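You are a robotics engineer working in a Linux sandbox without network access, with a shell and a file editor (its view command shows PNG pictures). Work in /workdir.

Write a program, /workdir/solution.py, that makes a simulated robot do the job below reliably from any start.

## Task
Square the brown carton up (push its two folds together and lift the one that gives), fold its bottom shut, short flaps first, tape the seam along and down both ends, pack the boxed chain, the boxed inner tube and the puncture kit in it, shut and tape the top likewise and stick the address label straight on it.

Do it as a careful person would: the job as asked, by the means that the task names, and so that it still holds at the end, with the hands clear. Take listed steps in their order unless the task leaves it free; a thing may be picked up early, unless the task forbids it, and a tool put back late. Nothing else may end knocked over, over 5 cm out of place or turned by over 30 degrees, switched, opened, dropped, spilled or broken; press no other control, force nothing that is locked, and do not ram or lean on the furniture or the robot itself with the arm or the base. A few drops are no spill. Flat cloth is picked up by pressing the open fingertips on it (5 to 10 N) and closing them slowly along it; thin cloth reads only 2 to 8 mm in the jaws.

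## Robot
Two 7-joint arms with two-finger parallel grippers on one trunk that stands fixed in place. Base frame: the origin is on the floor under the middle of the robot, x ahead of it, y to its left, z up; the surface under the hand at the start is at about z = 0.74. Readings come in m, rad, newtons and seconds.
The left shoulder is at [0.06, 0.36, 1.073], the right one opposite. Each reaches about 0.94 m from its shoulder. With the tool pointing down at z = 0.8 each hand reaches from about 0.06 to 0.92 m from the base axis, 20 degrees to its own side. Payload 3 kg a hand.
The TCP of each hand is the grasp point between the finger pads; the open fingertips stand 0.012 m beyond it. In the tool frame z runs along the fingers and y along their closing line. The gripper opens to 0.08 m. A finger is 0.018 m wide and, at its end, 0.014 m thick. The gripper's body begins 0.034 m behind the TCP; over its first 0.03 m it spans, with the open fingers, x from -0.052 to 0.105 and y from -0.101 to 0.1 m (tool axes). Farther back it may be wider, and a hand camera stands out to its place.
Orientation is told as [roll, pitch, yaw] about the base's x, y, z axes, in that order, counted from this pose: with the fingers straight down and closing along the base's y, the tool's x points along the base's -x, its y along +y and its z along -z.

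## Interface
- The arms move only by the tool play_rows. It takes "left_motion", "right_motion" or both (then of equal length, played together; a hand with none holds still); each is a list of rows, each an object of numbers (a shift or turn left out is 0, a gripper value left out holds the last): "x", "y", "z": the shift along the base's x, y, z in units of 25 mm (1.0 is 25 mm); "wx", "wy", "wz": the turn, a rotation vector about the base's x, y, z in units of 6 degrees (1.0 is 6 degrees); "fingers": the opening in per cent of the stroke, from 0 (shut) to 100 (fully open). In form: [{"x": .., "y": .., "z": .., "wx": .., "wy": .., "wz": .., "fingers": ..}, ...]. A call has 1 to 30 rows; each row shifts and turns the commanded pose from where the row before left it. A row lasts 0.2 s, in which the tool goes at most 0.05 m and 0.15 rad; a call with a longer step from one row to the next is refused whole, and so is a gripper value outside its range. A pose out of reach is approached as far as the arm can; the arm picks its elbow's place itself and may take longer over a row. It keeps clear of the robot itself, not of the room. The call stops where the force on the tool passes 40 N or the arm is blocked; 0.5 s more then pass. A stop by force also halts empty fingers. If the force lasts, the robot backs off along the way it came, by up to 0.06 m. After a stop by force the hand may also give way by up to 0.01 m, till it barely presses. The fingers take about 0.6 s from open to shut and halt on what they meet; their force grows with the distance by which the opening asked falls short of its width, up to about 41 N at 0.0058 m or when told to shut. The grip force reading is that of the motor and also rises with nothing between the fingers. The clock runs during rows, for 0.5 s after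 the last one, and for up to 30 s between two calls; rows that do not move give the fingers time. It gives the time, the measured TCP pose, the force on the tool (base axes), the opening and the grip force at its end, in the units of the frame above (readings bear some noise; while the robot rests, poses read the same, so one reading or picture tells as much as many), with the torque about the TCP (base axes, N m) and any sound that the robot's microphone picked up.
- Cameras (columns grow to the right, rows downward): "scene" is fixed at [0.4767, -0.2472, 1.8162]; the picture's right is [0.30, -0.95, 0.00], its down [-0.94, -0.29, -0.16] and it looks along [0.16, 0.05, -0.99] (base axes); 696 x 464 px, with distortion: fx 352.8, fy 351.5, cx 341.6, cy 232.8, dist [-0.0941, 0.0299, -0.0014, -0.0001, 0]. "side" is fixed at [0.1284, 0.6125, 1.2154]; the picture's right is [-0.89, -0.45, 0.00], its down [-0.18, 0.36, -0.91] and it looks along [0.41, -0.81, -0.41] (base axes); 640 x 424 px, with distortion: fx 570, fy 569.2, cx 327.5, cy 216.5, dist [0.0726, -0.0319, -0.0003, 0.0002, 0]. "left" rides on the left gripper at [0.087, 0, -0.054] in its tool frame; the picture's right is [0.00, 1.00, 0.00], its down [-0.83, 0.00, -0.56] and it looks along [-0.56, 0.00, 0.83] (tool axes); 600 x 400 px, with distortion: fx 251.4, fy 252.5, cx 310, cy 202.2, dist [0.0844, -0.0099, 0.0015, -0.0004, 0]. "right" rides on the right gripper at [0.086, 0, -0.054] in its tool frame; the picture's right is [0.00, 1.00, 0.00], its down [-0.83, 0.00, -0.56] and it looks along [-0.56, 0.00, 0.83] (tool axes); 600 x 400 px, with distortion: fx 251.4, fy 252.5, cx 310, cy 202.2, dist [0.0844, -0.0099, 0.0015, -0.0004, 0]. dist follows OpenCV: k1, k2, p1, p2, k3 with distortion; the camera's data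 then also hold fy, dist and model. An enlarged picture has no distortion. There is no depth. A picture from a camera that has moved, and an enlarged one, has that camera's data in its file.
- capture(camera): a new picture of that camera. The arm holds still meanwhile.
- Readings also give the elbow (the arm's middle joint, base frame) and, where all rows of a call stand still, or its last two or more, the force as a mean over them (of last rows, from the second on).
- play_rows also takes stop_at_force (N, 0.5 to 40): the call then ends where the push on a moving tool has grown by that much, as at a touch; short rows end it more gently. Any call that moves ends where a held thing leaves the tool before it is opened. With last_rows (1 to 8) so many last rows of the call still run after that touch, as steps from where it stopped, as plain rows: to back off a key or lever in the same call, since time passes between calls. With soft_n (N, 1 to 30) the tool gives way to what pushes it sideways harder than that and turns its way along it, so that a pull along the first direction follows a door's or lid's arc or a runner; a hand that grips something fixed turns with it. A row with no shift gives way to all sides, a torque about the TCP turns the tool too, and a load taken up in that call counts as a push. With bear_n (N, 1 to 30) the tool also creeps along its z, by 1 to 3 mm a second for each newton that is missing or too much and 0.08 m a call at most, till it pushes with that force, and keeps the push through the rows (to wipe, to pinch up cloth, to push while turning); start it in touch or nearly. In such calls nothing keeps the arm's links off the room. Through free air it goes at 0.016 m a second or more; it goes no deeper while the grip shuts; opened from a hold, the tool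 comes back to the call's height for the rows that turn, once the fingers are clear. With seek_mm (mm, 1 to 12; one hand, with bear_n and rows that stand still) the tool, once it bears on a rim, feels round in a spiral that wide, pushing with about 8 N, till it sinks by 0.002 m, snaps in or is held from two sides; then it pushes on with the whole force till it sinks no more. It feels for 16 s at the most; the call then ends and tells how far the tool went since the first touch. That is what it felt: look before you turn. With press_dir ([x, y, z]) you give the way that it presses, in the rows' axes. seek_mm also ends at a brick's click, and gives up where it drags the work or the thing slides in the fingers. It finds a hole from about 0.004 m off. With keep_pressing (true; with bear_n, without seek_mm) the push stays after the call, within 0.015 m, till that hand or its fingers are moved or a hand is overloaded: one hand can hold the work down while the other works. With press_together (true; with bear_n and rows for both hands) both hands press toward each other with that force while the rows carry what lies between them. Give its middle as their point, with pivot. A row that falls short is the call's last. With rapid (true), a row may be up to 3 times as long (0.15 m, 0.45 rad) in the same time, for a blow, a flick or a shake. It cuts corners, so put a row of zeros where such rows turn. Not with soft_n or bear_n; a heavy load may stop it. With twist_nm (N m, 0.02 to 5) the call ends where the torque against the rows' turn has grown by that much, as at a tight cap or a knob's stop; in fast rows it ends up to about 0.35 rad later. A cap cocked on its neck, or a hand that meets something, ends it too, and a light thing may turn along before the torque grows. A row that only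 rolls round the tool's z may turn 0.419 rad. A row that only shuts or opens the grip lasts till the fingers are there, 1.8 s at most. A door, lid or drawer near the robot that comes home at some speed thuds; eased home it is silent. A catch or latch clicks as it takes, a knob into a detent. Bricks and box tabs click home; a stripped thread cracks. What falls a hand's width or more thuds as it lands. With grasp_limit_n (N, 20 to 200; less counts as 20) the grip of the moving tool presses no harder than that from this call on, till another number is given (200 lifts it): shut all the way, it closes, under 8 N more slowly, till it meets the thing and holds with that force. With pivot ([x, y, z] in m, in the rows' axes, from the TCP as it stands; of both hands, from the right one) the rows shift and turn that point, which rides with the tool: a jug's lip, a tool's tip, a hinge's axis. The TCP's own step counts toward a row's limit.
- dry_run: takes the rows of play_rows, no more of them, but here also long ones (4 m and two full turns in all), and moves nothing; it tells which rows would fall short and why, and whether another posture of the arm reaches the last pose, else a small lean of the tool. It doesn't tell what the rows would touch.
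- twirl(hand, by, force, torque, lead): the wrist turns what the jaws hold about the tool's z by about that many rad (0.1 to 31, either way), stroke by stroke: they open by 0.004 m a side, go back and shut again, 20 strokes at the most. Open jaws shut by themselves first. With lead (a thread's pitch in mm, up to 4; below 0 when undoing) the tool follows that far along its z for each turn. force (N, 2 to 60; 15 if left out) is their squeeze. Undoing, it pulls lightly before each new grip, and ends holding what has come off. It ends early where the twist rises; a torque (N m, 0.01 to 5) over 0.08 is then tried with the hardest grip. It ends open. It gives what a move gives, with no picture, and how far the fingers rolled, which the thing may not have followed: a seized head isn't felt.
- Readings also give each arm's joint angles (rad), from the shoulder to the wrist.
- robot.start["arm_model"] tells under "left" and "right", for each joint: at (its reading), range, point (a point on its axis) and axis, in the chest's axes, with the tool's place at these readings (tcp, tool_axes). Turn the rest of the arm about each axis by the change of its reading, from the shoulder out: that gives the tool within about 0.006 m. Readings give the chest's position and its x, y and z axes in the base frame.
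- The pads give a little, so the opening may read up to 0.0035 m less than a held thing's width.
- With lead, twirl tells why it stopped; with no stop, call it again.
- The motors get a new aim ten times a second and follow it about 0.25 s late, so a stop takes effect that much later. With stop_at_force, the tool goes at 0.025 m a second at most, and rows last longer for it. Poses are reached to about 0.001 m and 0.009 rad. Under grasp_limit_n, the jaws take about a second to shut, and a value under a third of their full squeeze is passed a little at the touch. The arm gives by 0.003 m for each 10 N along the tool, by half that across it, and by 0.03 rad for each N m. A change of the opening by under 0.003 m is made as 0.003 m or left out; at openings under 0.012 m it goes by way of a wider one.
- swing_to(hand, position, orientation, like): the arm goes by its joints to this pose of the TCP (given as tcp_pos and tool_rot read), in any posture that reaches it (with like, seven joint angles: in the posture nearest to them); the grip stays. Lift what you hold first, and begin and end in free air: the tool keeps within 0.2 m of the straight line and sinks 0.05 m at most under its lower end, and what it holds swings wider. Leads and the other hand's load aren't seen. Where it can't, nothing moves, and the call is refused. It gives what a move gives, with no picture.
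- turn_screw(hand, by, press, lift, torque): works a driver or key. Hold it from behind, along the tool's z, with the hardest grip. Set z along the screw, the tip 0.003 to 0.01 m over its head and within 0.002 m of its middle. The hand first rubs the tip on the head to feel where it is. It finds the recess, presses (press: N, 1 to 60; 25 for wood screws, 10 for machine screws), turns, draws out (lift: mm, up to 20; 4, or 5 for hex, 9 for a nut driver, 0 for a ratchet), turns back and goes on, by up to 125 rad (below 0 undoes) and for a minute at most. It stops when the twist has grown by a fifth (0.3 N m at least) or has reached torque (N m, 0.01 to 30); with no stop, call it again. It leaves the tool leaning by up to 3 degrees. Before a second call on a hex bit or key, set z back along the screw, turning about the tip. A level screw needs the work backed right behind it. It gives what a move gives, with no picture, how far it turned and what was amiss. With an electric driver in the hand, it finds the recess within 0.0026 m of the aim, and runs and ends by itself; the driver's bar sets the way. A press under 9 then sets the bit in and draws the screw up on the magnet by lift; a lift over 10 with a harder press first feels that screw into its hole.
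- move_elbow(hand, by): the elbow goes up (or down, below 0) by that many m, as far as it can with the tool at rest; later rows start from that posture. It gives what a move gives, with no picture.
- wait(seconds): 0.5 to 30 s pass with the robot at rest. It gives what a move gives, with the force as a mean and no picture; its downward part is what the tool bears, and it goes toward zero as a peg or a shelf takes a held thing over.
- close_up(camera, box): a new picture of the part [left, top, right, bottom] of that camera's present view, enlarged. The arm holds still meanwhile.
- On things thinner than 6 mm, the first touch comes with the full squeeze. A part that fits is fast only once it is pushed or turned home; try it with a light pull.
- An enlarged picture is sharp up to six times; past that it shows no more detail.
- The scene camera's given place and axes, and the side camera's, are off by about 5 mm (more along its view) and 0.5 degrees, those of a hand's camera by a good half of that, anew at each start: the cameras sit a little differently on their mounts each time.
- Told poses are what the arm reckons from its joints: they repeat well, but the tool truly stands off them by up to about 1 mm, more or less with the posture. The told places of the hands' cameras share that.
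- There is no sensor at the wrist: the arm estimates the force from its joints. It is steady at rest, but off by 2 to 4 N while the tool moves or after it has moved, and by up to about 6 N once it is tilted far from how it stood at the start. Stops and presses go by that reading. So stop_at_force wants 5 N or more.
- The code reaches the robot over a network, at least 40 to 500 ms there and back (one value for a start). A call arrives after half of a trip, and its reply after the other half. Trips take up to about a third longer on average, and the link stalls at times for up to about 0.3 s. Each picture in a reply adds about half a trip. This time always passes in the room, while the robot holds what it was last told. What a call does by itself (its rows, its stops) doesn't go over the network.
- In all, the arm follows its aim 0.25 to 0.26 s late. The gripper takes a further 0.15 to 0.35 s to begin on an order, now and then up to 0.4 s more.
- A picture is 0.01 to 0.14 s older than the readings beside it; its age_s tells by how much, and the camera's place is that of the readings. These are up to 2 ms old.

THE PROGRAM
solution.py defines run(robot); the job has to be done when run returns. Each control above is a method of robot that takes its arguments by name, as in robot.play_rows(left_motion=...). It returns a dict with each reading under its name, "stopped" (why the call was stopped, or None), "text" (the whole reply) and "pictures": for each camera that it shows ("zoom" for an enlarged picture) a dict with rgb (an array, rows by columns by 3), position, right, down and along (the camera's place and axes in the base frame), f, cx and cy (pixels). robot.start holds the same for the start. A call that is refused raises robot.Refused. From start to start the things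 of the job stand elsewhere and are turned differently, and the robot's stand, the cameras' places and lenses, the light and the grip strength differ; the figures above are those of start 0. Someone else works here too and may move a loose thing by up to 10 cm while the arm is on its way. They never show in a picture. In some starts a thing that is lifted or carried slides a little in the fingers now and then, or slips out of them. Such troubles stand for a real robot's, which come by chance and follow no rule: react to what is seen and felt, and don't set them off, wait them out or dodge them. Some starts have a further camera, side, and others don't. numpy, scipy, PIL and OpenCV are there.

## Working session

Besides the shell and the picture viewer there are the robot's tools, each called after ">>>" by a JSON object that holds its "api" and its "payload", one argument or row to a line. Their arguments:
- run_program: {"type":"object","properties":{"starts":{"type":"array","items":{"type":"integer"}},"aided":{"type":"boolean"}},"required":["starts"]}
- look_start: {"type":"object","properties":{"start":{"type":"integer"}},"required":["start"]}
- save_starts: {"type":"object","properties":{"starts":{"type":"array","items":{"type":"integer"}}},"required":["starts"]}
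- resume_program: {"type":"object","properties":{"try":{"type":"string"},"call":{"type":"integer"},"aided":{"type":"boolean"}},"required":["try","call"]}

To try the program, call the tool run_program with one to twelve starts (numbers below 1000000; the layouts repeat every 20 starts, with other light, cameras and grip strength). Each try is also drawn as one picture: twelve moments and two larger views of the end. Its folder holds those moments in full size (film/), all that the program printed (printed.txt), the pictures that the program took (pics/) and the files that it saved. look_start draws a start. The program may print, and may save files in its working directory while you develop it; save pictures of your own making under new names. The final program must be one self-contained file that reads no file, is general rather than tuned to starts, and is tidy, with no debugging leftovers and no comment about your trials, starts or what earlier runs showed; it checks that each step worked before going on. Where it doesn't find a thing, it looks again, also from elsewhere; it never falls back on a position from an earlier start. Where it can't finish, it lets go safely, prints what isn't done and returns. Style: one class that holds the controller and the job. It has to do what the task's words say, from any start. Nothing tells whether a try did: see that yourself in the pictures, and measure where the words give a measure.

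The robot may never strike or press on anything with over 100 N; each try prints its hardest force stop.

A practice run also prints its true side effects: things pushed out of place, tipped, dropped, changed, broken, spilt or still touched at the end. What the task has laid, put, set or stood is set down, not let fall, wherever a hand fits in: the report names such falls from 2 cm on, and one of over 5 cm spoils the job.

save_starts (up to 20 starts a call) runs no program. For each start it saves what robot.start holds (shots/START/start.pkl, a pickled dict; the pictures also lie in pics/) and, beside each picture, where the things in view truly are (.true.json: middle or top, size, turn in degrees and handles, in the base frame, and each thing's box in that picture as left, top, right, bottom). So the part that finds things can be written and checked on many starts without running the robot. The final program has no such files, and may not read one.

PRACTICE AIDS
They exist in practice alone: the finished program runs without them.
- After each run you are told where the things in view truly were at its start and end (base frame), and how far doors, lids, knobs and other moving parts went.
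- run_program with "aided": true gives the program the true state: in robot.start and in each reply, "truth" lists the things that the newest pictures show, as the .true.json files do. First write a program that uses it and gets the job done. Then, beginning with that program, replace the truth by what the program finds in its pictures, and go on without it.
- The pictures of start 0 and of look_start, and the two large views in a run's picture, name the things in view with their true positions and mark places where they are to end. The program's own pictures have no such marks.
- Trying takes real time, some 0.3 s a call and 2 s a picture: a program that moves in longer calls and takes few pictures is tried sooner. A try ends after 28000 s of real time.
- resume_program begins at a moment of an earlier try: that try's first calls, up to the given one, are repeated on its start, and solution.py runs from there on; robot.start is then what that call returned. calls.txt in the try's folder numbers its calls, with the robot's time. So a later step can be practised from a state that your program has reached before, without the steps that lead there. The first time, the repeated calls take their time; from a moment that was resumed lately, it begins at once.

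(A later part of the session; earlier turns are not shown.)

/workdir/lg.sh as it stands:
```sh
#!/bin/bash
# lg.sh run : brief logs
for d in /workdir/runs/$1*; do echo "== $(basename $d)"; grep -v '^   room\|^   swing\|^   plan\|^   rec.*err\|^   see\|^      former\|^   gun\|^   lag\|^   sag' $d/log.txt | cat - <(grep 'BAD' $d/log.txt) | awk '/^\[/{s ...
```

>>> {"api": "run_program", "payload": {
  "starts": [0,7,9,14,15,16,17,18,19,1],
  "aided": true
}}

```text
start 0: the program did not end by itself; ended at 19 s after 16 calls; force stops 0; side effects: none; picture: runs/062_start0/film.png
truly, at the start (base frame, m): brown carton middle [0.511, -0.184, 0.742], turned -100.0 degrees; boxed chain middle [0.505, 0.109, 0.757], turned -4.0 degrees; brown carton inside top [0.472, -0.177, 0.819], turned -100.0 degrees; boxed inner tube middle [0.51, 0.189, 0.766], turned -4.0 degrees; puncture kit middle [0.499, 0.03, 0.756], turned -4.0 degrees; address label middle [0.719, -0.411, 0.815], turned -76.0 degrees; brown carton back bottom flap middle [0.402, -0.316, 0.751], turned to 0.0 degrees (shut 90.0, open 0.0); brown carton right bottom flap middle [0.399, -0.352, 0.744], turned to -0.0 degrees (shut 90.0, open 0.0); brown carton back wall middle [0.484, -0.331, 0.751], turned to 178.0 degrees (shut 90.0, open 0.0); folded orange t-shirt middle [0.76, 0.207, 0.771], turned -89.0 degrees; brown carton back top flap middle [0.567, -0.346, 0.751], turned to 0.0 degrees (shut 90.0, open 0.0); folded orange t-shirt middle [0.768, 0.212, 0.75], turned -91.0 degrees; order tray middle [0.505, 0.109, 0.747], turned -94.0 degrees; brown carton front bottom flap middle [0.429, -0.169, 0.742], turned to 0.0 degrees (shut 90.0, open 0.0); brown carton left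 bottom flap middle [0.439, -0.135, 0.749], turned to 0.0 degrees (shut 90.0, open 0.0); brown carton left wall middle [0.517, -0.149, 0.749], turned to 2.0 degrees (shut 90.0, open 0.0)
truly, at the end (base frame, m): brown carton middle [0.511, -0.184, 0.742], turned -100.0 degrees; boxed chain middle [0.505, 0.109, 0.757], turned -4.0 degrees; brown carton inside top [0.472, -0.177, 0.819], turned -100.0 degrees; boxed inner tube middle [0.51, 0.189, 0.766], turned -4.0 degrees; puncture kit middle [0.499, 0.03, 0.756], turned -4.0 degrees; address label middle [0.719, -0.411, 0.815], turned -76.0 degrees; brown carton back top flap middle [0.567, -0.346, 0.751], turned to 0.0 degrees (shut 90.0, open 0.0); brown carton right top flap middle [0.556, -0.38, 0.744], turned to -0.0 degrees (shut 90.0, open 0.0); order tray middle [0.505, 0.109, 0.747], turned -94.0 degrees; brown carton back wall middle [0.484, -0.331, 0.751], turned to 178.0 degrees (shut 90.0, open 0.0); brown carton right wall middle [0.478, -0.366, 0.744], turned to 2.0 degrees (shut 90.0, open 0.0); label feeder middle [0.744, -0.405, 0.777], turned -76.0 degrees; brown carton right bottom flap middle [0.399, -0.352, 0.744], turned to -0.0 degrees (shut 90.0, open 0.0); brown carton back bottom flap middle [0.402, -0.316, 0.751], turned to 0.0 degrees (shut 90.0, open 0.0); red tape gun middle [0.461, -0.561, 0.769], turned -88.0 degrees; folded orange t-shirt middle [0.76, 0.207, 0.771], turned -89.0 degrees
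truly, parts that move: brown carton back bottom flap turns from 90 (shut) to 0 (open) degrees: 0 at the start, 0 to 0 on the way, 0 at the end; brown carton right bottom flap turns from 90 (shut) to 0 (open) degrees: -0 at the start, -0 to -0 on the way, -0 at the end; brown carton back wall turns from 90 (shut) to 0 (open) degrees: 178 at the start, 178 to 178 on the way, 178 at the end; brown carton back top flap turns from 90 (shut) to 0 (open) degrees: 0 at the start, 0 to 0 on the way, 0 at the end; brown carton front bottom flap turns from 90 (shut) to 0 (open) degrees: 0 at the start, 0 to 0 on the way, 0 at the end; brown carton left bottom flap turns from 90 (shut) to 0 (open) degrees: 0 at the start, 0 to 0 on the way, 0 at the end; brown carton left wall turns from 90 (shut) to 0 (open) degrees: 2 at the start, 2 to 2 on the way, 2 at the end; brown carton front top flap turns from 90 (shut) to 0 (open) degrees: 0 at the start, 0 to 0 on the way, 0 at the end

start 7: the program ran to its end; ended at 1050 s after 424 calls; force stops 0; side effects: none; picture: runs/062_start7/film.png
truly, at the start (base frame, m): brown carton middle [0.705, -0.182, 0.742], turned -96.0 degrees; boxed chain middle [0.637, 0.103, 0.757], turned 2.0 degrees; brown carton inside top [0.665, -0.178, 0.818], turned -96.0 degrees; boxed inner tube middle [0.634, 0.183, 0.766], turned 2.0 degrees; puncture kit middle [0.639, 0.023, 0.756], turned 2.0 degrees; address label middle [0.856, -0.407, 0.815], turned -91.0 degrees; order tray middle [0.637, 0.103, 0.747], turned -88.0 degrees; brown carton back bottom flap middle [0.606, -0.322, 0.751], turned to 0.0 degrees (shut 90.0, open 0.0); brown carton right bottom flap middle [0.606, -0.358, 0.744], turned to -0.0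 degrees (shut 90.0, open 0.0); brown carton front bottom flap middle [0.621, -0.173, 0.742], turned to 0.0 degrees (shut 90.0, open 0.0); brown carton left bottom flap middle [0.629, -0.139, 0.748], turned to 0.0 degrees (shut 90.0, open 0.0); brown carton back wall middle [0.689, -0.331, 0.751], turned to 178.0 degrees (shut 90.0, open 0.0); brown carton left wall middle [0.708, -0.147, 0.748], turned to 2.0 degrees (shut 90.0, open 0.0); brown carton back top flap middle [0.773, -0.34, 0.751], turned to 0.0 degrees (shut 90.0, open 0.0); brown carton front top flap middle [0.788, -0.191, 0.742], turned to 0.0 degrees (shut 90.0, open 0.0); brown carton left top flap middle [0.788, -0.155, 0.748], turned to 0.0 degrees (shut 90.0, open 0.0)
truly, at the end (base frame, m): brown carton middle [0.628, -0.085, 0.787], turned -5.0 degrees; boxed chain middle [0.626, -0.163, 0.801], turned -95.0 degrees; brown carton inside top [0.621, -0.162, 0.748], turned -5.0 degrees; boxed inner tube middle [0.625, -0.163, 0.766], turned -96.0 degrees; puncture kit middle [0.553, -0.159, 0.759], turned 84.0 degrees; address label middle [0.625, -0.198, 0.835], turned -96.0 degrees; red tape gun middle [0.632, -0.599, 0.769], turned -79.0 degrees
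truly, parts that move: brown carton back bottom flap turns from 90 (shut) to 0 (open) degrees: 0 at the start, -1.9 to 90.3 on the way, 90 at the end; brown carton right bottom flap turns from 90 (shut) to 0 (open) degrees: -0 at the start, -0 to 149.7 on the way, 89.7 at the end; brown carton front bottom flap turns from 90 (shut) to 0 (open) degrees: 0 at the start, 0 to 90.3 on the way, 90 at the end; brown carton left bottom flap turns from 90 (shut) to 0 (open) degrees: 0 at the start, 0 to 150.4 on the way, 89.7 at the end; brown carton back wall turns from 90 (shut) to 0 (open) degrees: 178 at the start, 45 to 178 on the way, 91.8 at the end; brown carton left wall turns from 90 (shut) to 0 (open) degrees: 2 at the start, 2 to 135 on the way, 88.2 at the end; brown carton back top flap turns from 90 (shut) to 0 (open) degrees: 0 at the start, -130 to 90.3 on the way, 90.1 at the end; brown carton front top flap turns from 90 (shut) to 0 (open) degrees: 0 at the start, -133.8 to 90.3 on the way, 90.2 at the end
The carton is packed, taped and labelled.

start 9: the program ran to its end; ended at 937 s after 419 calls; force stops 0; side effects: none; picture: runs/062_start9/film.png
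truly, at the start (base frame, m): brown carton middle [0.471, -0.064, 0.742], turned -90.0 degrees; boxed chain middle [0.463, 0.204, 0.757], turned 2.0 degrees; brown carton inside top [0.431, -0.064, 0.818], turned -90.0 degrees; boxed inner tube middle [0.461, 0.284, 0.766], turned 2.0 degrees; puncture kit middle [0.466, 0.124, 0.756], turned 2.0 degrees; address label middle [0.669, -0.331, 0.815], turned -116.0 degrees; folded orange t-shirt middle [0.71, 0.307, 0.771], turned -89.0 degrees; label feeder middle [0.693, -0.343, 0.777], turned -116.0 degrees; folded orange t-shirt middle [0.718, 0.312, 0.75], turned -91.0 degrees; brown carton back top flap middle [0.554, -0.214, 0.751], turned to 0.0 degrees (shut 90.0, open 0.0); brown carton right top flap middle [0.55, -0.249, 0.744], turned to -0.0 degrees (shut 90.0, open 0.0); order tray middle [0.463, 0.204, 0.747], turned -88.0 degrees; brown carton back wall middle [0.47, -0.214, 0.751], turned to 178.0 degrees (shut 90.0, open 0.0); brown carton right wall middle [0.47, -0.249, 0.744], turned to 2.0 degrees (shut 90.0, open 0.0); brown carton back bottom flap middle [0.386, -0.213, 0.751], turned to 0.0 degrees (shut 90.0, open 0.0); brown carton right bottom flap middle [0.39, -0.248, 0.744], turned to -0.0 degrees (shut 90.0, open 0.0)
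truly, at the end (base frame, m): brown carton middle [0.653, -0.055, 0.787], turned -27.0 degrees; boxed chain middle [0.623, -0.127, 0.801], turned -117.0 degrees; brown carton inside top [0.618, -0.124, 0.748], turned -27.0 degrees; boxed inner tube middle [0.621, -0.126, 0.766], turned -117.0 degrees; puncture kit middle [0.559, -0.096, 0.759], turned 62.0 degrees; address label middle [0.669, -0.331, 0.815], turned -116.0 degrees; order tray middle [0.463, 0.204, 0.747], turned -88.0 degrees
truly, parts that move: brown carton back top flap turns from 90 (shut) to 0 (open) degrees: 0 at the start, -131.8 to 90.3 on the way, 90.2 at the end; brown carton right top flap turns from 90 (shut) to 0 (open) degrees: -0 at the start, -0.4 to 135.9 on the way, 90 at the end; brown carton back wall turns from 90 (shut) to 0 (open) degrees: 178 at the start, 45 to 178 on the way, 91.7 at the end; brown carton right wall turns from 90 (shut) to 0 (open) degrees: 2 at the start, 2 to 135 on the way, 88.3 at the end; brown carton back bottom flap turns from 90 (shut) to 0 (open) degrees: 0 at the start, -1.9 to 90.3 on the way, 90 at the end; brown carton right bottom flap turns from 90 (shut) to 0 (open) degrees: -0 at the start, -0 to 149.8 on the way, 89.7 at the end; brown carton left top flap turns from 90 (shut) to 0 (open) degrees: 0 at the start, -0.2 to 127.7 on the way, 90 at the end; brown carton front top flap turns from 90 (shut) to 0 (open) degrees: 0 at the start, -130.6 to 90.3 on the way, 90.3 at the end
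Stopped, since a hand met something in its way. Not done: put the tape gun back; stick the label on.

start 14: the program ran to its end; ended at 988 s after 374 calls; force stops 0; side effects: none; picture: runs/062_start14/film.png
truly, at the start (base frame, m): brown carton middle [0.569, -0.099, 0.742], turned -86.0 degrees; boxed chain middle [0.553, 0.209, 0.757], turned 4.0 degrees; brown carton inside top [0.53, -0.102, 0.819], turned -86.0 degrees; boxed inner tube middle [0.547, 0.289, 0.766], turned 4.0 degrees; puncture kit middle [0.56, 0.129, 0.756], turned 4.0 degrees; address label middle [0.744, -0.305, 0.815], turned -98.0 degrees; brown carton back wall middle [0.579, -0.249, 0.751], turned to 178.0 degrees (shut 90.0, open 0.0); brown carton back top flap middle [0.663, -0.244, 0.751], turned to 0.0 degrees (shut 90.0, open 0.0); brown carton right wall middle [0.581, -0.284, 0.744], turned to 2.0 degrees (shut 90.0, open 0.0); brown carton right top flap middle [0.661, -0.279, 0.744], turned to 0.0 degrees (shut 90.0, open 0.0); brown carton back bottom flap middle [0.495, -0.254, 0.751], turned to 0.0 degrees (shut 90.0, open 0.0); order tray middle [0.553, 0.209, 0.747], turned -86.0 degrees; brown carton right bottom flap middle [0.501, -0.289, 0.744], turned to -0.0 degrees (shut 90.0, open 0.0); label feeder middle [0.769, -0.309, 0.777], turned -98.0 degrees; brown carton front top flap middle [0.653, -0.094, 0.742], turned to 0.0 degrees (shut 90.0, open 0.0); brown carton left wall middle [0.567, -0.064, 0.749], turned to 2.0 degrees (shut 90.0, open 0.0)
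truly, at the end (base frame, m): brown carton middle [0.613, -0.084, 0.787], turned -11.0 degrees; boxed chain middle [0.608, -0.159, 0.801], turned -102.0 degrees; brown carton inside top [0.599, -0.159, 0.748], turned -11.0 degrees; boxed inner tube middle [0.607, -0.158, 0.766], turned -102.0 degrees; puncture kit middle [0.535, -0.149, 0.759], turned -102.0 degrees; address label middle [0.59, -0.193, 0.835], turned -101.0 degrees; red tape gun middle [0.542, -0.519, 0.769], turned -99.0 degrees; order tray middle [0.553, 0.209, 0.747], turned -86.0 degrees
truly, parts that move: brown carton back wall turns from 90 (shut) to 0 (open) degrees: 178 at the start, 45 to 178 on the way, 91.5 at the end; brown carton back top flap turns from 90 (shut) to 0 (open) degrees: 0 at the start, -130.9 to 90.3 on the way, 90.1 at the end; brown carton right wall turns from 90 (shut) to 0 (open) degrees: 2 at the start, 2 to 135 on the way, 88.5 at the end; brown carton right top flap turns from 90 (shut) to 0 (open) degrees: 0 at the start, -0.6 to 133.5 on the way, 89.9 at the end; brown carton back bottom flap turns from 90 (shut) to 0 (open) degrees: 0 at the start, -1.9 to 90.3 on the way, 90 at the end; brown carton right bottom flap turns from 90 (shut) to 0 (open) degrees: -0 at the start, -0 to 149.8 on the way, 89.7 at the end; brown carton front top flap turns from 90 (shut) to 0 (open) degrees: 0 at the start, -129.7 to 90.3 on the way, 90.2 at the end; brown carton left wall turns from 90 (shut) to 0 (open) degrees: 2 at the start, 2 to 135 on the way, 88.5 at the end
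The carton is packed, taped and labelled.

start 15: the program ran to its end; ended at 164 s after 66 calls; force stops 0; side effects: none; picture: runs/062_start15/film.png
truly, at the start (base frame, m): brown carton middle [0.56, -0.155, 0.742], turned -90.0 degrees; boxed chain middle [0.555, 0.12, 0.757], turned 0.0 degrees; brown carton inside top [0.52, -0.155, 0.818], turned -90.0 degrees; boxed inner tube middle [0.555, 0.2, 0.766], turned 0.0 degrees; puncture kit middle [0.555, 0.04, 0.756], turned 0.0 degrees; address label middle [0.754, -0.43, 0.815], turned -90.0 degrees; brown carton back bottom flap middle [0.476, -0.305, 0.751], turned to 0.0 degrees (shut 90.0, open 0.0); brown carton back wall middle [0.56, -0.305, 0.751], turned to 178.0 degrees (shut 90.0, open 0.0); order tray middle [0.555, 0.12, 0.747], turned -90.0 degrees; brown carton back top flap middle [0.644, -0.305, 0.751], turned to 0.0 degrees (shut 90.0, open 0.0); brown carton front bottom flap middle [0.476, -0.155, 0.742], turned to 0.0 degrees (shut 90.0, open 0.0); folded orange t-shirt middle [0.81, 0.207, 0.771], turned -89.0 degrees; brown carton left bottom flap middle [0.48, -0.12, 0.748], turned to 0.0 degrees (shut 90.0, open 0.0); brown carton left wall middle [0.56, -0.12, 0.748], turned to 2.0 degrees (shut 90.0, open 0.0); brown carton front top flap middle [0.644, -0.155, 0.742], turned to 0.0 degrees (shut 90.0, open 0.0); folded orange t-shirt middle [0.818, 0.212, 0.75], turned -91.0 degrees
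truly, at the end (base frame, m): brown carton middle [0.537, -0.186, 0.742], turned -93.0 degrees; boxed chain middle [0.555, 0.12, 0.757], turned 0.0 degrees; brown carton inside top [0.497, -0.184, 0.818], turned -93.0 degrees; boxed inner tube middle [0.555, 0.2, 0.766], turned 0.0 degrees; puncture kit middle [0.555, 0.04, 0.756], turned 0.0 degrees; address label middle [0.754, -0.43, 0.815], turned -90.0 degrees; brown carton back top flap middle [0.612, -0.34, 0.751], turned to 0.0 degrees (shut 90.0, open 0.0); label feeder middle [0.78, -0.43, 0.777], turned -90.0 degrees; brown carton left bottom flap middle [0.459, -0.146, 0.748], turned to 0.0 degrees (shut 90.0, open 0.0); brown carton front bottom flap middle [0.453, -0.181, 0.742], turned to 0.0 degrees (shut 90.0, open 0.0); brown carton back wall middle [0.529, -0.335, 0.751], turned to 178.0 degrees (shut 90.0, open 0.0); brown carton back bottom flap middle [0.445, -0.331, 0.751], turned to 0.0 degrees (shut 90.0, open 0.0); brown carton left wall middle [0.539, -0.151, 0.748], turned to 2.0 degrees (shut 90.0, open 0.0); brown carton front top flap middle [0.621, -0.19, 0.742], turned to 0.0 degrees (shut 90.0, open 0.0); brown carton left top flap middle [0.619, -0.155, 0.748], turned to 0.0 degrees (shut 90.0, open 0.0); red tape gun middle [0.536, -0.609, 0.769], turned -90.0 degrees
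truly, parts that move: brown carton back bottom flap turns from 90 (shut) to 0 (open) degrees: 0 at the start, 0 to 0 on the way, 0 at the end; brown carton back wall turns from 90 (shut) to 0 (open) degrees: 178 at the start, 178 to 178 on the way, 178 at the end; brown carton back top flap turns from 90 (shut) to 0 (open) degrees: 0 at the start, 0 to 0 on the way, 0 at the end; brown carton front bottom flap turns from 90 (shut) to 0 (open) degrees: 0 at the start, 0 to 0 on the way, 0 at the end; brown carton left bottom flap turns from 90 (shut) to 0 (open) degrees: 0 at the start, 0 to 0 on the way, 0 at the end; brown carton left wall turns from 90 (shut) to 0 (open) degrees: 2 at the start, 2 to 2 on the way, 2 at the end; brown carton front top flap turns from 90 (shut) to 0 (open) degrees: 0 at the start, 0 to 0 on the way, 0 at the end; brown carton left top flap turns from 90 (shut) to 0 (open) degrees: 0 at the start, 0 to 0 on the way, 0 at the end
Stopped, since the carton is not to be seen. Not done: square the carton up; stand it on its top; fold the short bottom flaps; fold the long bottom flaps; tape the bottom; turn it onto its end; turn it upright; open the top; pack the puncture kit; pack the boxed inner tube; pack the boxed chain; fold the short top flaps; fold the long top flaps; tape the top; put the tape gun back; stick the label on.

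start 16: the program ran to its end; ended at 868 s after 357 calls; force stops 0; side effects: none; picture: runs/062_start16/film.png
truly, at the start (base frame, m): brown carton middle [0.466, -0.153, 0.742], turned -86.0 degrees; boxed chain middle [0.478, 0.116, 0.757], turned -2.0 degrees; brown carton inside top [0.427, -0.155, 0.818], turned -86.0 degrees; boxed inner tube middle [0.48, 0.196, 0.766], turned -2.0 degrees; puncture kit middle [0.475, 0.036, 0.756], turned -2.0 degrees; address label middle [0.699, -0.442, 0.815], turned -70.0 degrees; brown carton back wall middle [0.477, -0.302, 0.751], turned to 178.0 degrees (shut 90.0, open 0.0); brown carton back bottom flap middle [0.393, -0.308, 0.751], turned to 0.0 degrees (shut 90.0, open 0.0); brown carton back top flap middle [0.56, -0.296, 0.751], turned to 0.0 degrees (shut 90.0, open 0.0); brown carton left wall middle [0.464, -0.117, 0.748], turned to 2.0 degrees (shut 90.0, open 0.0); brown carton front bottom flap middle [0.383, -0.158, 0.742], turned to 0.0 degrees (shut 90.0, open 0.0); brown carton front top flap middle [0.55, -0.147, 0.742], turned to 0.0 degrees (shut 90.0, open 0.0); brown carton left bottom flap middle [0.384, -0.123, 0.748], turned to 0.0 degrees (shut 90.0, open 0.0); brown carton left top flap middle [0.544, -0.112, 0.748], turned to 0.0 degrees (shut 90.0, open 0.0); order tray middle [0.478, 0.116, 0.747], turned -92.0 degrees; folded orange t-shirt middle [0.76, 0.207, 0.771], turned -89.0 degrees
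truly, at the end (base frame, m): brown carton middle [0.644, -0.145, 0.787], turned -23.0 degrees; boxed chain middle [0.616, -0.217, 0.801], turned 66.0 degrees; brown carton inside top [0.614, -0.216, 0.748], turned -23.0 degrees; boxed inner tube middle [0.619, -0.218, 0.766], turned 66.0 degrees; puncture kit middle [0.553, -0.192, 0.759], turned 66.0 degrees; address label middle [0.604, -0.25, 0.835], turned -114.0 degrees; red tape gun middle [0.476, -0.625, 0.769], turned -109.0 degrees; order tray middle [0.477, 0.12, 0.747], turned -91.0 degrees
truly, parts that move: brown carton back wall turns from 90 (shut) to 0 (open) degrees: 178 at the start, 45.5 to 178 on the way, 91.3 at the end; brown carton back bottom flap turns from 90 (shut) to 0 (open) degrees: 0 at the start, -1.9 to 90.3 on the way, 90 at the end; brown carton back top flap turns from 90 (shut) to 0 (open) degrees: 0 at the start, -131 to 90.3 on the way, 90.2 at the end; brown carton left wall turns from 90 (shut) to 0 (open) degrees: 2 at the start, 2 to 134.5 on the way, 88.7 at the end; brown carton front bottom flap turns from 90 (shut) to 0 (open) degrees: 0 at the start, 0 to 90.3 on the way, 90 at the end; brown carton front top flap turns from 90 (shut) to 0 (open) degrees: 0 at the start, -131.5 to 90.3 on the way, 90.2 at the end; brown carton left bottom flap turns from 90 (shut) to 0 (open) degrees: 0 at the start, 0 to 147.1 on the way, 89.7 at the end; brown carton left top flap turns from 90 (shut) to 0 (open) degrees: 0 at the start, -0.3 to 128.5 on the way, 89.9 at the end
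The carton is packed, taped and labelled.

start 17: the program did not end by itself; ended at 18 s after 16 calls; force stops 0; side effects: none; picture: runs/062_start17/film.png
truly, at the start (base frame, m): brown carton middle [0.673, -0.154, 0.742], turned -85.0 degrees; boxed chain middle [0.64, 0.183, 0.757], turned 1.0 degrees; brown carton inside top [0.633, -0.158, 0.818], turned -85.0 degrees; boxed inner tube middle [0.639, 0.263, 0.766], turned 1.0 degrees; puncture kit middle [0.642, 0.103, 0.756], turned 1.0 degrees; address label middle [0.839, -0.353, 0.815], turned -84.0 degrees; brown carton back bottom flap middle [0.602, -0.311, 0.751], turned to 0.0 degrees (shut 90.0, open 0.0); brown carton right bottom flap middle [0.609, -0.346, 0.744], turned to -0.0 degrees (shut 90.0, open 0.0); brown carton back wall middle [0.686, -0.304, 0.751], turned to 178.0 degrees (shut 90.0, open 0.0); brown carton front bottom flap middle [0.589, -0.162, 0.742], turned to 0.0 degrees (shut 90.0, open 0.0); brown carton right wall middle [0.689, -0.339, 0.744], turned to 2.0 degrees (shut 90.0, open 0.0); order tray middle [0.64, 0.183, 0.747], turned -89.0 degrees; brown carton left bottom flap middle [0.59, -0.126, 0.748], turned to 0.0 degrees (shut 90.0, open 0.0); brown carton left wall middle [0.669, -0.119, 0.748], turned to 2.0 degrees (shut 90.0, open 0.0); brown carton back top flap middle [0.769, -0.296, 0.751], turned to 0.0 degrees (shut 90.0, open 0.0); brown carton right top flap middle [0.768, -0.332, 0.744], turned to -0.0 degrees (shut 90.0, open 0.0)
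truly, at the end (base frame, m): brown carton middle [0.673, -0.154, 0.742], turned -85.0 degrees; boxed chain middle [0.64, 0.183, 0.757], turned 1.0 degrees; brown carton inside top [0.633, -0.158, 0.818], turned -85.0 degrees; boxed inner tube middle [0.639, 0.263, 0.766], turned 1.0 degrees; puncture kit middle [0.642, 0.103, 0.756], turned 1.0 degrees; address label middle [0.839, -0.353, 0.815], turned -84.0 degrees; brown carton right bottom flap middle [0.609, -0.346, 0.744], turned to -0.0 degrees (shut 90.0, open 0.0); brown carton back bottom flap middle [0.602, -0.311, 0.751], turned to 0.0 degrees (shut 90.0, open 0.0); order tray middle [0.64, 0.183, 0.747], turned -89.0 degrees; brown carton right wall middle [0.689, -0.339, 0.744], turned to 2.0 degrees (shut 90.0, open 0.0); brown carton back wall middle [0.686, -0.304, 0.751], turned to 178.0 degrees (shut 90.0, open 0.0); red tape gun middle [0.631, -0.573, 0.769], turned -86.0 degrees; brown carton right top flap middle [0.768, -0.332, 0.744], turned to -0.0 degrees (shut 90.0, open 0.0); brown carton back top flap middle [0.769, -0.296, 0.751], turned to 0.0 degrees (shut 90.0, open 0.0); brown carton front bottom flap middle [0.589, -0.162, 0.742], turned to 0.0 degrees (shut 90.0, open 0.0); brown carton left bottom flap middle [0.59, -0.126, 0.748], turned to 0.0 degrees (shut 90.0, open 0.0)
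truly, parts that move: brown carton back bottom flap turns from 90 (shut) to 0 (open) degrees: 0 at the start, 0 to 0 on the way, 0 at the end; brown carton right bottom flap turns from 90 (shut) to 0 (open) degrees: -0 at the start, -0 to -0 on the way, -0 at the end; brown carton back wall turns from 90 (shut) to 0 (open) degrees: 178 at the start, 178 to 178 on the way, 178 at the end; brown carton front bottom flap turns from 90 (shut) to 0 (open) degrees: 0 at the start, 0 to 0 on the way, 0 at the end; brown carton right wall turns from 90 (shut) to 0 (open) degrees: 2 at the start, 2 to 2 on the way, 2 at the end; brown carton left bottom flap turns from 90 (shut) to 0 (open) degrees: 0 at the start, 0 to 0 on the way, 0 at the end; brown carton left wall turns from 90 (shut) to 0 (open) degrees: 2 at the start, 2 to 2 on the way, 2 at the end; brown carton back top flap turns from 90 (shut) to 0 (open) degrees: 0 at the start, 0 to 0 on the way, 0 at the end

start 18: the program ran to its end; ended at 959 s after 373 calls; force stops 0; side effects: none; picture: runs/062_start18/film.png
truly, at the start (base frame, m): brown carton middle [0.52, -0.026, 0.742], turned -85.0 degrees; boxed chain middle [0.491, 0.268, 0.757], turned 9.0 degrees; brown carton inside top [0.48, -0.029, 0.818], turned -85.0 degrees; boxed inner tube middle [0.479, 0.347, 0.766], turned 9.0 degrees; puncture kit middle [0.503, 0.189, 0.756], turned 9.0 degrees; address label middle [0.715, -0.259, 0.815], turned -114.0 degrees; brown carton back wall middle [0.533, -0.175, 0.751], turned to 178.0 degrees (shut 90.0, open 0.0); brown carton back top flap middle [0.616, -0.168, 0.751], turned to 0.0 degrees (shut 90.0, open 0.0); order tray middle [0.491, 0.268, 0.747], turned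 -81.0 degrees; brown carton right wall middle [0.536, -0.21, 0.744], turned to 2.0 degrees (shut 90.0, open 0.0); brown carton right top flap middle [0.615, -0.203, 0.744], turned to -0.0 degrees (shut 90.0, open 0.0); brown carton back bottom flap middle [0.449, -0.182, 0.751], turned to 0.0 degrees (shut 90.0, open 0.0); brown carton right bottom flap middle [0.456, -0.217, 0.744], turned to -0.0 degrees (shut 90.0, open 0.0); brown carton front top flap middle [0.603, -0.019, 0.742], turned to 0.0 degrees (shut 90.0, open 0.0); brown carton left wall middle [0.517, 0.009, 0.748], turned to 2.0 degrees (shut 90.0, open 0.0); label feeder middle [0.739, -0.27, 0.777], turned -114.0 degrees
truly, at the end (base frame, m): brown carton middle [0.679, 0.033, 0.787], turned -26.0 degrees; boxed chain middle [0.649, -0.037, 0.801], turned -116.0 degrees; brown carton inside top [0.645, -0.036, 0.748], turned -26.0 degrees; boxed inner tube middle [0.649, -0.036, 0.766], turned -116.0 degrees; puncture kit middle [0.585, -0.005, 0.759], turned -116.0 degrees; address label middle [0.627, -0.068, 0.835], turned -116.0 degrees; red tape gun middle [0.472, -0.458, 0.769], turned -102.0 degrees; order tray middle [0.491, 0.268, 0.747], turned -81.0 degrees
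truly, parts that move: brown carton back wall turns from 90 (shut) to 0 (open) degrees: 178 at the start, 45 to 178 on the way, 91.6 at the end; brown carton back top flap turns from 90 (shut) to 0 (open) degrees: 0 at the start, -131.6 to 90.3 on the way, 90.1 at the end; brown carton right wall turns from 90 (shut) to 0 (open) degrees: 2 at the start, 2 to 135 on the way, 88.4 at the end; brown carton right top flap turns from 90 (shut) to 0 (open) degrees: -0 at the start, -0.2 to 131.4 on the way, 89.8 at the end; brown carton back bottom flap turns from 90 (shut) to 0 (open) degrees: 0 at the start, -1.9 to 90.4 on the way, 90 at the end; brown carton right bottom flap turns from 90 (shut) to 0 (open) degrees: -0 at the start, -0 to 150.6 on the way, 89.7 at the end; brown carton front top flap turns from 90 (shut) to 0 (open) degrees: 0 at the start, -131.2 to 90.2 on the way, 90.1 at the end; brown carton left wall turns from 90 (shut) to 0 (open) degrees: 2 at the start, 2 to 135 on the way, 88.4 at the end
The carton is packed, taped and labelled.

start 19: the program ran to its end; ended at 1126 s after 362 calls; force stops 0; side effects: none; picture: runs/062_start19/film.png
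truly, at the start (base frame, m): brown carton middle [0.612, -0.005, 0.742], turned -67.0 degrees; boxed chain middle [0.577, 0.29, 0.757], turned -5.0 degrees; brown carton inside top [0.576, -0.021, 0.818], turned -67.0 degrees; boxed inner tube middle [0.584, 0.37, 0.766], turned -5.0 degrees; puncture kit middle [0.57, 0.211, 0.756], turned -5.0 degrees; address label middle [0.825, -0.304, 0.815], turned -80.0 degrees; order tray middle [0.577, 0.29, 0.747], turned -95.0 degrees; brown carton back bottom flap middle [0.594, -0.176, 0.751], turned to 0.0 degrees (shut 90.0, open 0.0); brown carton right bottom flap middle [0.611, -0.207, 0.744], turned to -0.0 degrees (shut 90.0, open 0.0); brown carton back wall middle [0.671, -0.143, 0.751], turned to 178.0 degrees (shut 90.0, open 0.0); brown carton right wall middle [0.685, -0.176, 0.744], turned to 2.0 degrees (shut 90.0, open 0.0); brown carton back top flap middle [0.748, -0.11, 0.751], turned to 0.0 degrees (shut 90.0, open 0.0); brown carton right top flap middle [0.758, -0.144, 0.744], turned to -0.0 degrees (shut 90.0, open 0.0); label feeder middle [0.85, -0.299, 0.777], turned -80.0 degrees; brown carton front bottom flap middle [0.535, -0.038, 0.742], turned to 0.0 degrees (shut 90.0, open 0.0); brown carton left bottom flap middle [0.525, -0.004, 0.748], turned to 0.0 degrees (shut 90.0, open 0.0)
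truly, at the end (base frame, m): brown carton middle [0.625, -0.026, 0.787], turned -11.0 degrees; boxed chain middle [0.613, -0.102, 0.801], turned -103.0 degrees; brown carton inside top [0.609, -0.101, 0.748], turned -11.0 degrees; boxed inner tube middle [0.613, -0.102, 0.766], turned -103.0 degrees; puncture kit middle [0.543, -0.092, 0.759], turned -102.0 degrees; address label middle [0.601, -0.135, 0.835], turned -100.0 degrees; red tape gun middle [0.552, -0.454, 0.769], turned -85.0 degrees; order tray middle [0.577, 0.29, 0.747], turned -95.0 degrees
truly, parts that move: brown carton back bottom flap turns from 90 (shut) to 0 (open) degrees: 0 at the start, -2 to 90.3 on the way, 90 at the end; brown carton right bottom flap turns from 90 (shut) to 0 (open) degrees: -0 at the start, -0 to 151 on the way, 89.7 at the end; brown carton back wall turns from 90 (shut) to 0 (open) degrees: 178 at the start, 45 to 178 on the way, 91.3 at the end; brown carton right wall turns from 90 (shut) to 0 (open) degrees: 2 at the start, 2 to 135 on the way, 88.7 at the end; brown carton back top flap turns from 90 (shut) to 0 (open) degrees: 0 at the start, -131 to 90.3 on the way, 90.2 at the end; brown carton right top flap turns from 90 (shut) to 0 (open) degrees: -0 at the start, -0.2 to 133.3 on the way, 90 at the end; brown carton front bottom flap turns from 90 (shut) to 0 (open) degrees: 0 at the start, 0 to 90.3 on the way, 90 at the end; brown carton left bottom flap turns from 90 (shut) to 0 (open) degrees: 0 at the start, 0 to 149 on the way, 89.7 at the end
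The carton is packed, taped and labelled.

start 1: the program ran to its end; ended at 1036 s after 398 calls; force stops 0; side effects: none; picture: runs/062_start1/film.png
truly, at the start (base frame, m): brown carton middle [0.696, -0.069, 0.742], turned -117.0 degrees; boxed chain middle [0.638, 0.223, 0.757], turned -4.0 degrees; brown carton inside top [0.661, -0.051, 0.818], turned -117.0 degrees; boxed inner tube middle [0.644, 0.302, 0.766], turned -4.0 degrees; puncture kit middle [0.632, 0.143, 0.756], turned -4.0 degrees; address label middle [0.829, -0.339, 0.815], turned -96.0 degrees; order tray middle [0.638, 0.223, 0.747], turned -94.0 degrees; brown carton back bottom flap middle [0.552, -0.164, 0.751], turned to 0.0 degrees (shut 90.0, open 0.0); brown carton right bottom flap middle [0.54, -0.197, 0.744], turned to -0.0 degrees (shut 90.0, open 0.0); brown carton back wall middle [0.627, -0.202, 0.751], turned to 178.0 degrees (shut 90.0, open 0.0); brown carton right wall middle [0.61, -0.234, 0.744], turned to 2.0 degrees (shut 90.0, open 0.0); brown carton left bottom flap middle [0.641, -0.001, 0.748], turned to 0.0 degrees (shut 90.0, open 0.0); brown carton back top flap middle [0.701, -0.241, 0.751], turned to 0.0 degrees (shut 90.0, open 0.0); brown carton right top flap middle [0.681, -0.27, 0.744], turned to -0.0 degrees (shut 90.0, open 0.0); brown carton front bottom flap middle [0.621, -0.031, 0.742], turned to 0.0 degrees (shut 90.0, open 0.0); brown carton left wall middle [0.712, -0.038, 0.748], turned to 2.0 degrees (shut 90.0, open 0.0)
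truly, at the end (base frame, m): brown carton middle [0.62, -0.064, 0.787], turned -11.0 degrees; boxed chain middle [0.608, -0.139, 0.801], turned -100.0 degrees; brown carton inside top [0.605, -0.139, 0.748], turned -11.0 degrees; boxed inner tube middle [0.608, -0.14, 0.766], turned -100.0 degrees; puncture kit middle [0.539, -0.127, 0.759], turned -101.0 degrees; address label middle [0.6, -0.175, 0.835], turned -101.0 degrees; red tape gun middle [0.622, -0.499, 0.769], turned -106.0 degrees
truly, parts that move: brown carton back bottom flap turns from 90 (shut) to 0 (open) degrees: 0 at the start, -2 to 90.3 on the way, 90 at the end; brown carton right bottom flap turns from 90 (shut) to 0 (open) degrees: -0 at the start, -0 to 150 on the way, 89.7 at the end; brown carton back wall turns from 90 (shut) to 0 (open) degrees: 178 at the start, 45 to 178 on the way, 91.4 at the end; brown carton right wall turns from 90 (shut) to 0 (open) degrees: 2 at the start, 2 to 135 on the way, 88.6 at the end; brown carton left bottom flap turns from 90 (shut) to 0 (open) degrees: 0 at the start, 0 to 147.7 on the way, 89.7 at the end; brown carton back top flap turns from 90 (shut) to 0 (open) degrees: 0 at the start, -132 to 90.3 on the way, 90.2 at the end; brown carton right top flap turns from 90 (shut) to 0 (open) degrees: -0 at the start, -0 to 133 on the way, 89.9 at the end; brown carton front bottom flap turns from 90 (shut) to 0 (open) degrees: 0 at the start, 0 to 90.3 on the way, 90 at the end
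The carton is packed, taped and labelled.
```

```bash
cd /workdir; tail -20 runs/062_start0/printed.txt; tail -20 runs/062_start17/printed.txt; ./lg.sh 062 180 | grep -v "packed True\|tape True"
```

```text
== 062_start0
== 062_start1
[5] text 146 travel: right row 5: the arm is stretched; short by 0.011 m and 0.017 rad)
[5] text 147 travel: right row 1: the arm is stretched; short by 0.01 m and 0.017 rad)
[5] text 148 travel: right row 1: the arm is stretched; short by 0.009 m and 0.017 rad)
[5] text 149 travel: right row 1: the arm is stretched; short by 0.009 m and 0.017 rad)
[5] text 150 travel: right row 1: the arm is stretched; short by 0.009 m and 0.017 rad)
[5] text 151 travel: right row 1: the arm is stretched; short by 0.008 m and 0.0 rad)
[11] stop call 263 step: stopped in row 4 (left hand): the held thing left the tool; the commanded pose is now the measured one
[11] FAIL stopped in row 4 (left hand): the held thing left the tool; the commanded pose is now the ['f:1789', 'pack:1534', 'put_in:1544', 'take:1332', 'step:604', 'move:588']
[11] packed False (array([-40., 354., 17.]), 5, 0)
[16] ~moved boxed chain [0.621, -0.139, 0.801] y-98.0 -> [0.608, -0.139, 0.801] y-100.0 t0 call 382
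[16] ~moved boxed inner tube [0.62, -0.14, 0.766] y-99.0 -> [0.608, -0.14, 0.766] y-100.0 t0 call 382
[16] ~moved puncture kit [0.551, -0.129, 0.759] y-100.0 -> [0.539, -0.127, 0.759] y-101.0 t0 call 382
[16] label (array([ -1., -38.]), np.float64(1.2)) [0.6, -0.175, 0.835] -101.0 0
[16] label (array([ -1., -39.]), np.float64(0.6)) [0.6, -0.175, 0.835] -101.0 0
[16] END call 398 t1036 real 1649
== 062_start14
[9] ~moved puncture kit [0.56, 0.129, 0.756] y4.0 -> [0.589, 0.137, 0.756] y5.0 t0 call 200
[9] NOT staying puncture kit
[16] label (array([ -6., -35.]), np.float64(0.6)) [0.59, -0.193, 0.835] -101.0 0
[16] label (array([ -7., -35.]), np.float64(0.6)) [0.59, -0.193, 0.835] -101.0 0
[16] END call 374 t988 real 1709
== 062_start15
[1] FAIL the carton is not to be seen ['f:1789', 'square_up:1265', 'find_carton:1082']
[1] END call 66 t164 real 719
[1] see[43] lying r0.018 (0.533,-0.261,-3.1) [ 0 0 0 0 -30] q0.18 dguess [ 6 19 0] | err [-0.4 -0.7 -0.1] true [ nan nan nan nan -88.] BAD 8s
[1] see[43] lying r0.13 (0.524,-0.351,-3.4) [ 0 0 0 0 -9] q0.18 dguess [ -3 -71 0] | err [ -9.5 -90.6 -0.4] true [ nan nan nan nan -88.] BAD 9s
[1] see[47] lying r0.018 (0.533,-0.262,-3.3) [0 0 0 0 2] q0.15 dguess [ 6 18 0] | err [-0.4 -1.9 -0.3] true [ nan nan nan nan -88.] BAD 3s
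[1] see[47] lying r0.13 (0.530,-0.408,-1.4) [ 0 0 0 0 -11] q0.17 dguess [ 3 -128 2] | err [ -2.7 -147.8 1.6] true [ nan nan nan nan -88.] BAD 4s
[1] see[51] lying r0.018 (0.518,-0.266,-0.8) [ 0 0 0 0 -13] q0.13 dguess [-9 14 2] | err [-15.2 -5.9 2.2] true [ nan nan nan nan -88.] BAD 5s
[1] see[51] lying r0.13 (0.492,-0.347,-0.5) [ 0 0 0 0 -9] q0.15 dguess [-35 -66 3] | err [-41.5 -86.3 2.5] true [ nan nan nan nan -88.] BAD 8s
[1] see[58] lying r0.018 (0.531,-0.279,-3.3) [ 0 0 0 0 -9] q0.14 dguess [4 1 0] | err [ -1.7 -18.8 -0.3] true [ nan nan nan nan -88.] BAD 5s
[1] see[58] lying r0.13 (0.528,-0.354,-1.0) [ 0 0 0 0 -9] q0.17 dguess [ 1 -73 2] | err [ -4.8 -93.4 2. ] true [ nan nan nan nan -88.] BAD 6s
[1] see[62] lying r0.018 (0.525,-0.269,-4.5) [ 0 0 0 0 -9] q0.14 dguess [-2 12 -1] | err [-8. -8.5 -1.5] true [ nan nan nan nan -88.] BAD 3s
[1] see[62] lying r0.13 (0.531,-0.412,-1.4) [ 0 0 0 0 -9] q0.17 dguess [ 4 -132 2] | err [ -2.3 -151.8 1.6] true [ nan nan nan nan -88.] BAD 3s
[1] see[66] lying r0.018 (0.518,-0.272,-0.9) [ 0 0 0 0 -9] q0.12 dguess [-9 9 2] | err [-15.2 -11. 2.1] true [ nan nan nan nan -88.] BAD 2s
[1] see[66] lying r0.13 (0.490,-0.347,-0.3) [ 0 0 0 0 -9] q0.15 dguess [-37 -67 3] | err [-42.9 -86.8 2.7] true [ nan nan nan nan -88.] BAD 3s
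== 062_start16
[9] ~moved puncture kit [0.475, 0.036, 0.756] y-2.0 -> [0.521, 0.017, 0.756] y-3.0 t0 call 187
[9] NOT staying puncture kit
[13] ~moved boxed chain [0.638, -0.21, 0.801] y69.0 -> [0.632, -0.227, 0.801] y69.0 t0 call 266
[13] ~moved boxed inner tube [0.641, -0.211, 0.766] y69.0 -> [0.635, -0.228, 0.766] y69.0 t0 call 266
[13] ~moved puncture kit [0.575, -0.186, 0.759] y69.0 -> [0.569, -0.203, 0.759] y70.0 t0 call 266
[16] ~moved boxed chain [0.635, -0.222, 0.801] y68.0 -> [0.616, -0.217, 0.801] y66.0 t0 call 341
[16] ~moved boxed inner tube [0.638, -0.223, 0.766] y68.0 -> [0.619, -0.218, 0.766] y66.0 t0 call 341
[16] ~moved puncture kit [0.571, -0.2, 0.759] y69.0 -> [0.552, -0.192, 0.759] y66.0 t0 call 341
[16] label (array([ 3., -36.]), np.float64(0.0)) [0.604, -0.25, 0.835] -114.0 0
[16] label (array([ 4., -36.]), np.float64(-0.6)) [0.604, -0.25, 0.835] -114.0 0
[16] END call 357 t868 real 1534
[16] see[43] lying r0.018 (0.454,-0.285,-4.2) [ 0 0 0 0 -9] q0.32 dguess [ 4 10 0] | err [ 0.5 5.3 -0.2] true [nan nan nan nan -4.] BAD 8s
[16] see[43] lying r0.13 (0.454,-0.285,-4.2) [ 0 0 0 0 -9] q0.32 dguess [ 4 10 0] | err [ 0.5 5.3 -0.2] true [nan nan nan nan -4.] BAD 10s
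[16] see[87] inverted r0.018 (0.595,-0.119,11.0) [92 92 36 52 0] q0.32 dguess [4 2 0] | err [ 3.4 -0.3 -0. ] true [90. 90. 52. 52. -3.] BAD 5s
== 062_start17
== 062_start18
[16] label (array([ -5., -37.]), np.float64(0.0)) [0.627, -0.068, 0.835] -116.0 0
[16] FAIL the controller broke the call off; the robot may have moved ['f:1789', 'stick_label:1601', 'travel:647', 'move:580', 'call:1683', 'call:535', 'call:67', '_answer:53']
[16] label (array([ -5., -38.]), np.float64(-0.6)) [0.627, -0.068, 0.835] -116.0 0
[16] label (array([ -5., -38.]), np.float64(-0.6)) [0.627, -0.068, 0.835] -116.0 0
[16] END call 372 t958 real 3850
== 062_start19
[13] ~moved boxed chain [0.622, -0.089, 0.801] y-101.0 -> [0.622, -0.105, 0.801] y-100.0 t0 call 257
[13] ~moved boxed inner tube [0.623, -0.088, 0.766] y-101.0 -> [0.622, -0.104, 0.766] y-101.0 t0 call 257
[13] ~moved puncture kit [0.553, -0.078, 0.759] y-100.0 -> [0.553, -0.095, 0.759] y-99.0 t0 call 257
[16] label (array([ -3., -37.]), np.float64(0.5)) [0.601, -0.135, 0.835] -100.0 0
[16] FAIL the controller broke the call off; the robot may have moved ['f:1789', 'stick_label:1601', 'travel:647', 'move:580', 'call:1683', 'call:535', 'call:67', '_answer:53']
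[16] label (array([ -3., -37.]), np.float64(1.1)) [0.601, -0.135, 0.835] -100.0 0
[16] label (array([ -2., -37.]), np.float64(1.1)) [0.601, -0.135, 0.835] -100.0 0
[16] END call 361 t1126 real 4676
== 062_start7
[16] ~moved boxed chain [0.63, -0.265, 0.809] y-111.0 -> [0.631, -0.163, 0.801] y-95.0 t0 call 385
[16] ~moved boxed inner tube [0.63, -0.265, 0.773] y-112.0 -> [0.631, -0.162, 0.766] y-96.0 t0 call 385
[16] ~moved puncture kit [0.563, -0.243, 0.766] y69.0 -> [0.559, -0.16, 0.759] y85.0 t0 call 385
[16] text 393 travel: right row 15: the arm is stretched; short by 0.013 m and 0.087 rad)
[16] text 394 travel: right row 1: the arm is stretched; short by 0.013 m and 0.087 rad)
[16] text 395 travel: right row 1: the arm is stretched; short by 0.013 m and 0.087 rad)
[16] text 396 travel: right row 1: the arm is stretched; short by 0.012 m and 0.087 rad)
[16] text 397 travel: right row 1: the arm is stretched; short by 0.012 m and 0.07 rad)
[16] text 398 travel: right row 1: the arm is stretched; short by 0.012 m and 0.07 rad)
[16] label (array([ 3., -36.]), np.float64(-0.6)) [0.625, -0.198, 0.836] -96.0 0
[16] label (array([ 5., -36.]), np.float64(0.0)) [0.625, -0.198, 0.835] -96.0 0
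[16] END call 424 t1050 real 1632
== 062_start9
[9] SLIDE 190 puncture kit [-3.1 -0.7 9.6 39. ] -> [-3. -0.2 14.7 38.7] yaw 64.0 tilt 28
[11] SLIDE 235 boxed chain [-2.5 0. 10.5 51.9] -> [-4.3 -0.2 15.9 51.9] yaw -116.0 tilt 0
[11] stop call 237 put_in: stopped in row 5 (left hand): the force on the tool changed by as much as was asked; the commanded pose now lies on the row's line
[14] text 298 travel: right row 11: joint 5, 6 at its end (1 is at the shoulder); short by 0.02 m and 0.07 rad)
[14] text 299 travel: right row 1: joint 5, 6 at its end (1 is at the shoulder); short by 0.019 m and 0.07 rad)
[14] text 300 travel: right row 1: joint 5, 6 at its end (1 is at the shoulder); short by 0.026 m and 0.087 rad)
[14] text 301 travel: right row 1: joint 5, 6 at its end (1 is at the shoulder); short by 0.032 m and 0.105 rad)
[14] text 302 travel: right row 1: joint 5, 6 at its end (1 is at the shoulder); short by 0.03 m and 0.087 rad)
[14] text 303 travel: right row 1: joint 5, 6 at its end (1 is at the shoulder); short by 0.029 m and 0.087 rad)
[14] text 304 travel: right row 1: joint 5, 6 at its end (1 is at the shoulder); short by 0.029 m and 0.087 rad)
[14] FAIL a pose is out of reach ['f:1789', 'tape:1464', 'run_tape:1457', 'put_down:1348', 'travel:651', 'move:590']
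[14] text 305 travel: right row 1: joint 5, 6 at its end (1 is at the shoulder); short by 0.008 m and 0.0 rad)
[14] text 306 travel: right row 1: joint 5, 6 at its end (1 is at the shoulder); short by 0.007 m and 0.017 rad)
[14] text 307 travel: right row 1: joint 5, 6 at its end (1 is at the shoulder); short by 0.029 m and 0.105 rad)
[14] text 308 travel: right row 1: joint 5, 6 at its end (1 is at the shoulder); short by 0.029 m and 0.087 rad)
[14] text 309 travel: right row 1: joint 5, 6 at its end (1 is at the shoulder); short by 0.028 m and 0.087 rad)
[14] text 310 travel: right row 1: joint 5, 6 at its end (1 is at the shoulder); short by 0.028 m and 0.087 rad)
[14] text 311 travel: right row 1: joint 5, 6 at its end (1 is at the shoulder); short by 0.028 m and 0.087 rad)
[14] text 312 travel: right row 1: joint 5, 6 at its end (1 is at the shoulder); short by 0.012 m and 0.0 rad)
[14] text 313 travel: right row 1: joint 5, 6 at its end (1 is at the shoulder); short by 0.011 m and 0.017 rad)
[14] text 314 travel: right row 1: joint 5, 6 at its end (1 is at the shoulder); short by 0.028 m and 0.087 rad)
[14] text 315 travel: right row 1: joint 5, 6 at its end (1 is at the shoulder); short by 0.026 m and 0.087 rad)
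[14] text 316 travel: right row 1: joint 5, 6 at its end (1 is at the shoulder); short by 0.031 m and 0.105 rad)
[14] text 317 travel: right row 1: joint 5, 6 at its end (1 is at the shoulder); short by 0.03 m and 0.105 rad)
[14] text 318 travel: right row 1: joint 5, 6 at its end (1 is at the shoulder); short by 0.03 m and 0.087 rad)
[14] text 319 travel: right row 1: joint 5, 6 at its end (1 is at the shoulder); short by 0.017 m and 0.0 rad)
[14] text 320 travel: right row 1: joint 5, 6 at its end (1 is at the shoulder); short by 0.015 m and 0.0 rad)
[14] text 321 travel: right row 1: joint 5, 6 at its end (1 is at the shoulder); short by 0.025 m and 0.087 rad)
[14] text 322 travel: right row 1: joint 5, 6 at its end (1 is at the shoulder); short by 0.024 m and 0.087 rad)
[14] text 323 travel: right row 1: joint 5, 6 at its end (1 is at the shoulder); short by 0.029 m and 0.087 rad)
[14] text 324 travel: right row 1: joint 5, 6 at its end (1 is at the shoulder); short by 0.028 m and 0.087 rad)
[14] text 325 travel: right row 1: joint 5, 6 at its end (1 is at the shoulder); short by 0.028 m and 0.087 rad)
[14] ~moved red tape gun [0.415, -0.317, 1.038] y-90.0 -> [0.441, -0.169, 0.772] y-104.0 t1 call 326
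[14] text 326 let_go: heard: thud
[14] ~moved red tape gun [0.441, -0.169, 0.772] y-104.0 -> [0.419, -0.151, 0.769] y-109.0 t0 call 327
[14] text 327 step: right row 1: joint 5, 6 at its end (1 is at the shoulder); short by 0.007 m and 0.0 rad)
[14] text 328 step: right row 1: joint 5, 6 at its end (1 is at the shoulder); short by 0.006 m and 0.0 rad)
[14] text 329 travel: right row 3: joint 5, 6 at its end (1 is at the shoulder); short by 0.011 m and 0.087 rad)
[14] text 330 travel: right row 1: joint 5, 6 at its end (1 is at the shoulder); short by 0.014 m and 0.122 rad)
[14] text 331 travel: right row 1: joint 5, 6 at its end (1 is at the shoulder); short by 0.014 m and 0.122 rad)
[14] text 332 travel: right row 1: joint 5, 6 at its end (1 is at the shoulder); short by 0.014 m and 0.122 rad)
[14] text 333 travel: right row 1: joint 5, 6 at its end (1 is at the shoulder); short by 0.014 m and 0.122 rad)
[14] text 334 travel: right row 1: joint 5, 6 at its end (1 is at the shoulder); short by 0.014 m and 0.122 rad)
[14] text 335 travel: right row 1: joint 5, 6 at its end (1 is at the shoulder); short by 0.014 m and 0.122 rad)
[14] text 336 travel: right row 1: joint 5, 6 at its end (1 is at the shoulder); short by 0.014 m and 0.122 rad)
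[14] text 337 travel: right row 1: joint 5, 6 at its end (1 is at the shoulder); short by 0.015 m and 0.122 rad)
[14] text 338 travel: right row 1: joint 5, 6 at its end (1 is at the shoulder); short by 0.015 m and 0.122 rad)
[14] text 341 raise_elbow: right row 1: joint 5, 6 at its end (1 is at the shoulder); short by 0.02 m and 0.0 rad)
[14] text 342 raise_elbow: right row 1: joint 5, 6 at its end (1 is at the shoulder); short by 0.019 m and 0.0 rad)
[15] rec[362] tape gun None q0.07
[15] rec[365] tape gun None q0.12
[15] rec[368] tape gun None q0.28
[15] FAIL the tape gun is not to be seen ['f:1789', 'return_gun:1359', 'locate:1099']
[15] rec[379] tape gun None q0.08
[15] rec[382] tape gun None q0.13
[15] rec[385] tape gun (0.418,-0.154,-108.3) q0.36
[15] stop call 394 gently: stopped in row 1 (right hand): the force on the tool changed by as much as was asked; the commanded pose now lies on the row's lin
[15] FAIL a hand met something in its way ['f:1789', 'return_gun:1362', 'take_gun:1339', 'take:1327', 'gently:600']
[15] stop call 416 gently: stopped in row 2 (right hand): the force on the tool changed by as much as was asked; the commanded pose now lies on the row's lin
[15] FAIL a hand met something in its way ['f:1789', 'return_gun:1362', 'take_gun:1339', 'take:1327', 'gently:600']
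[15] END call 419 t936 real 1617
```

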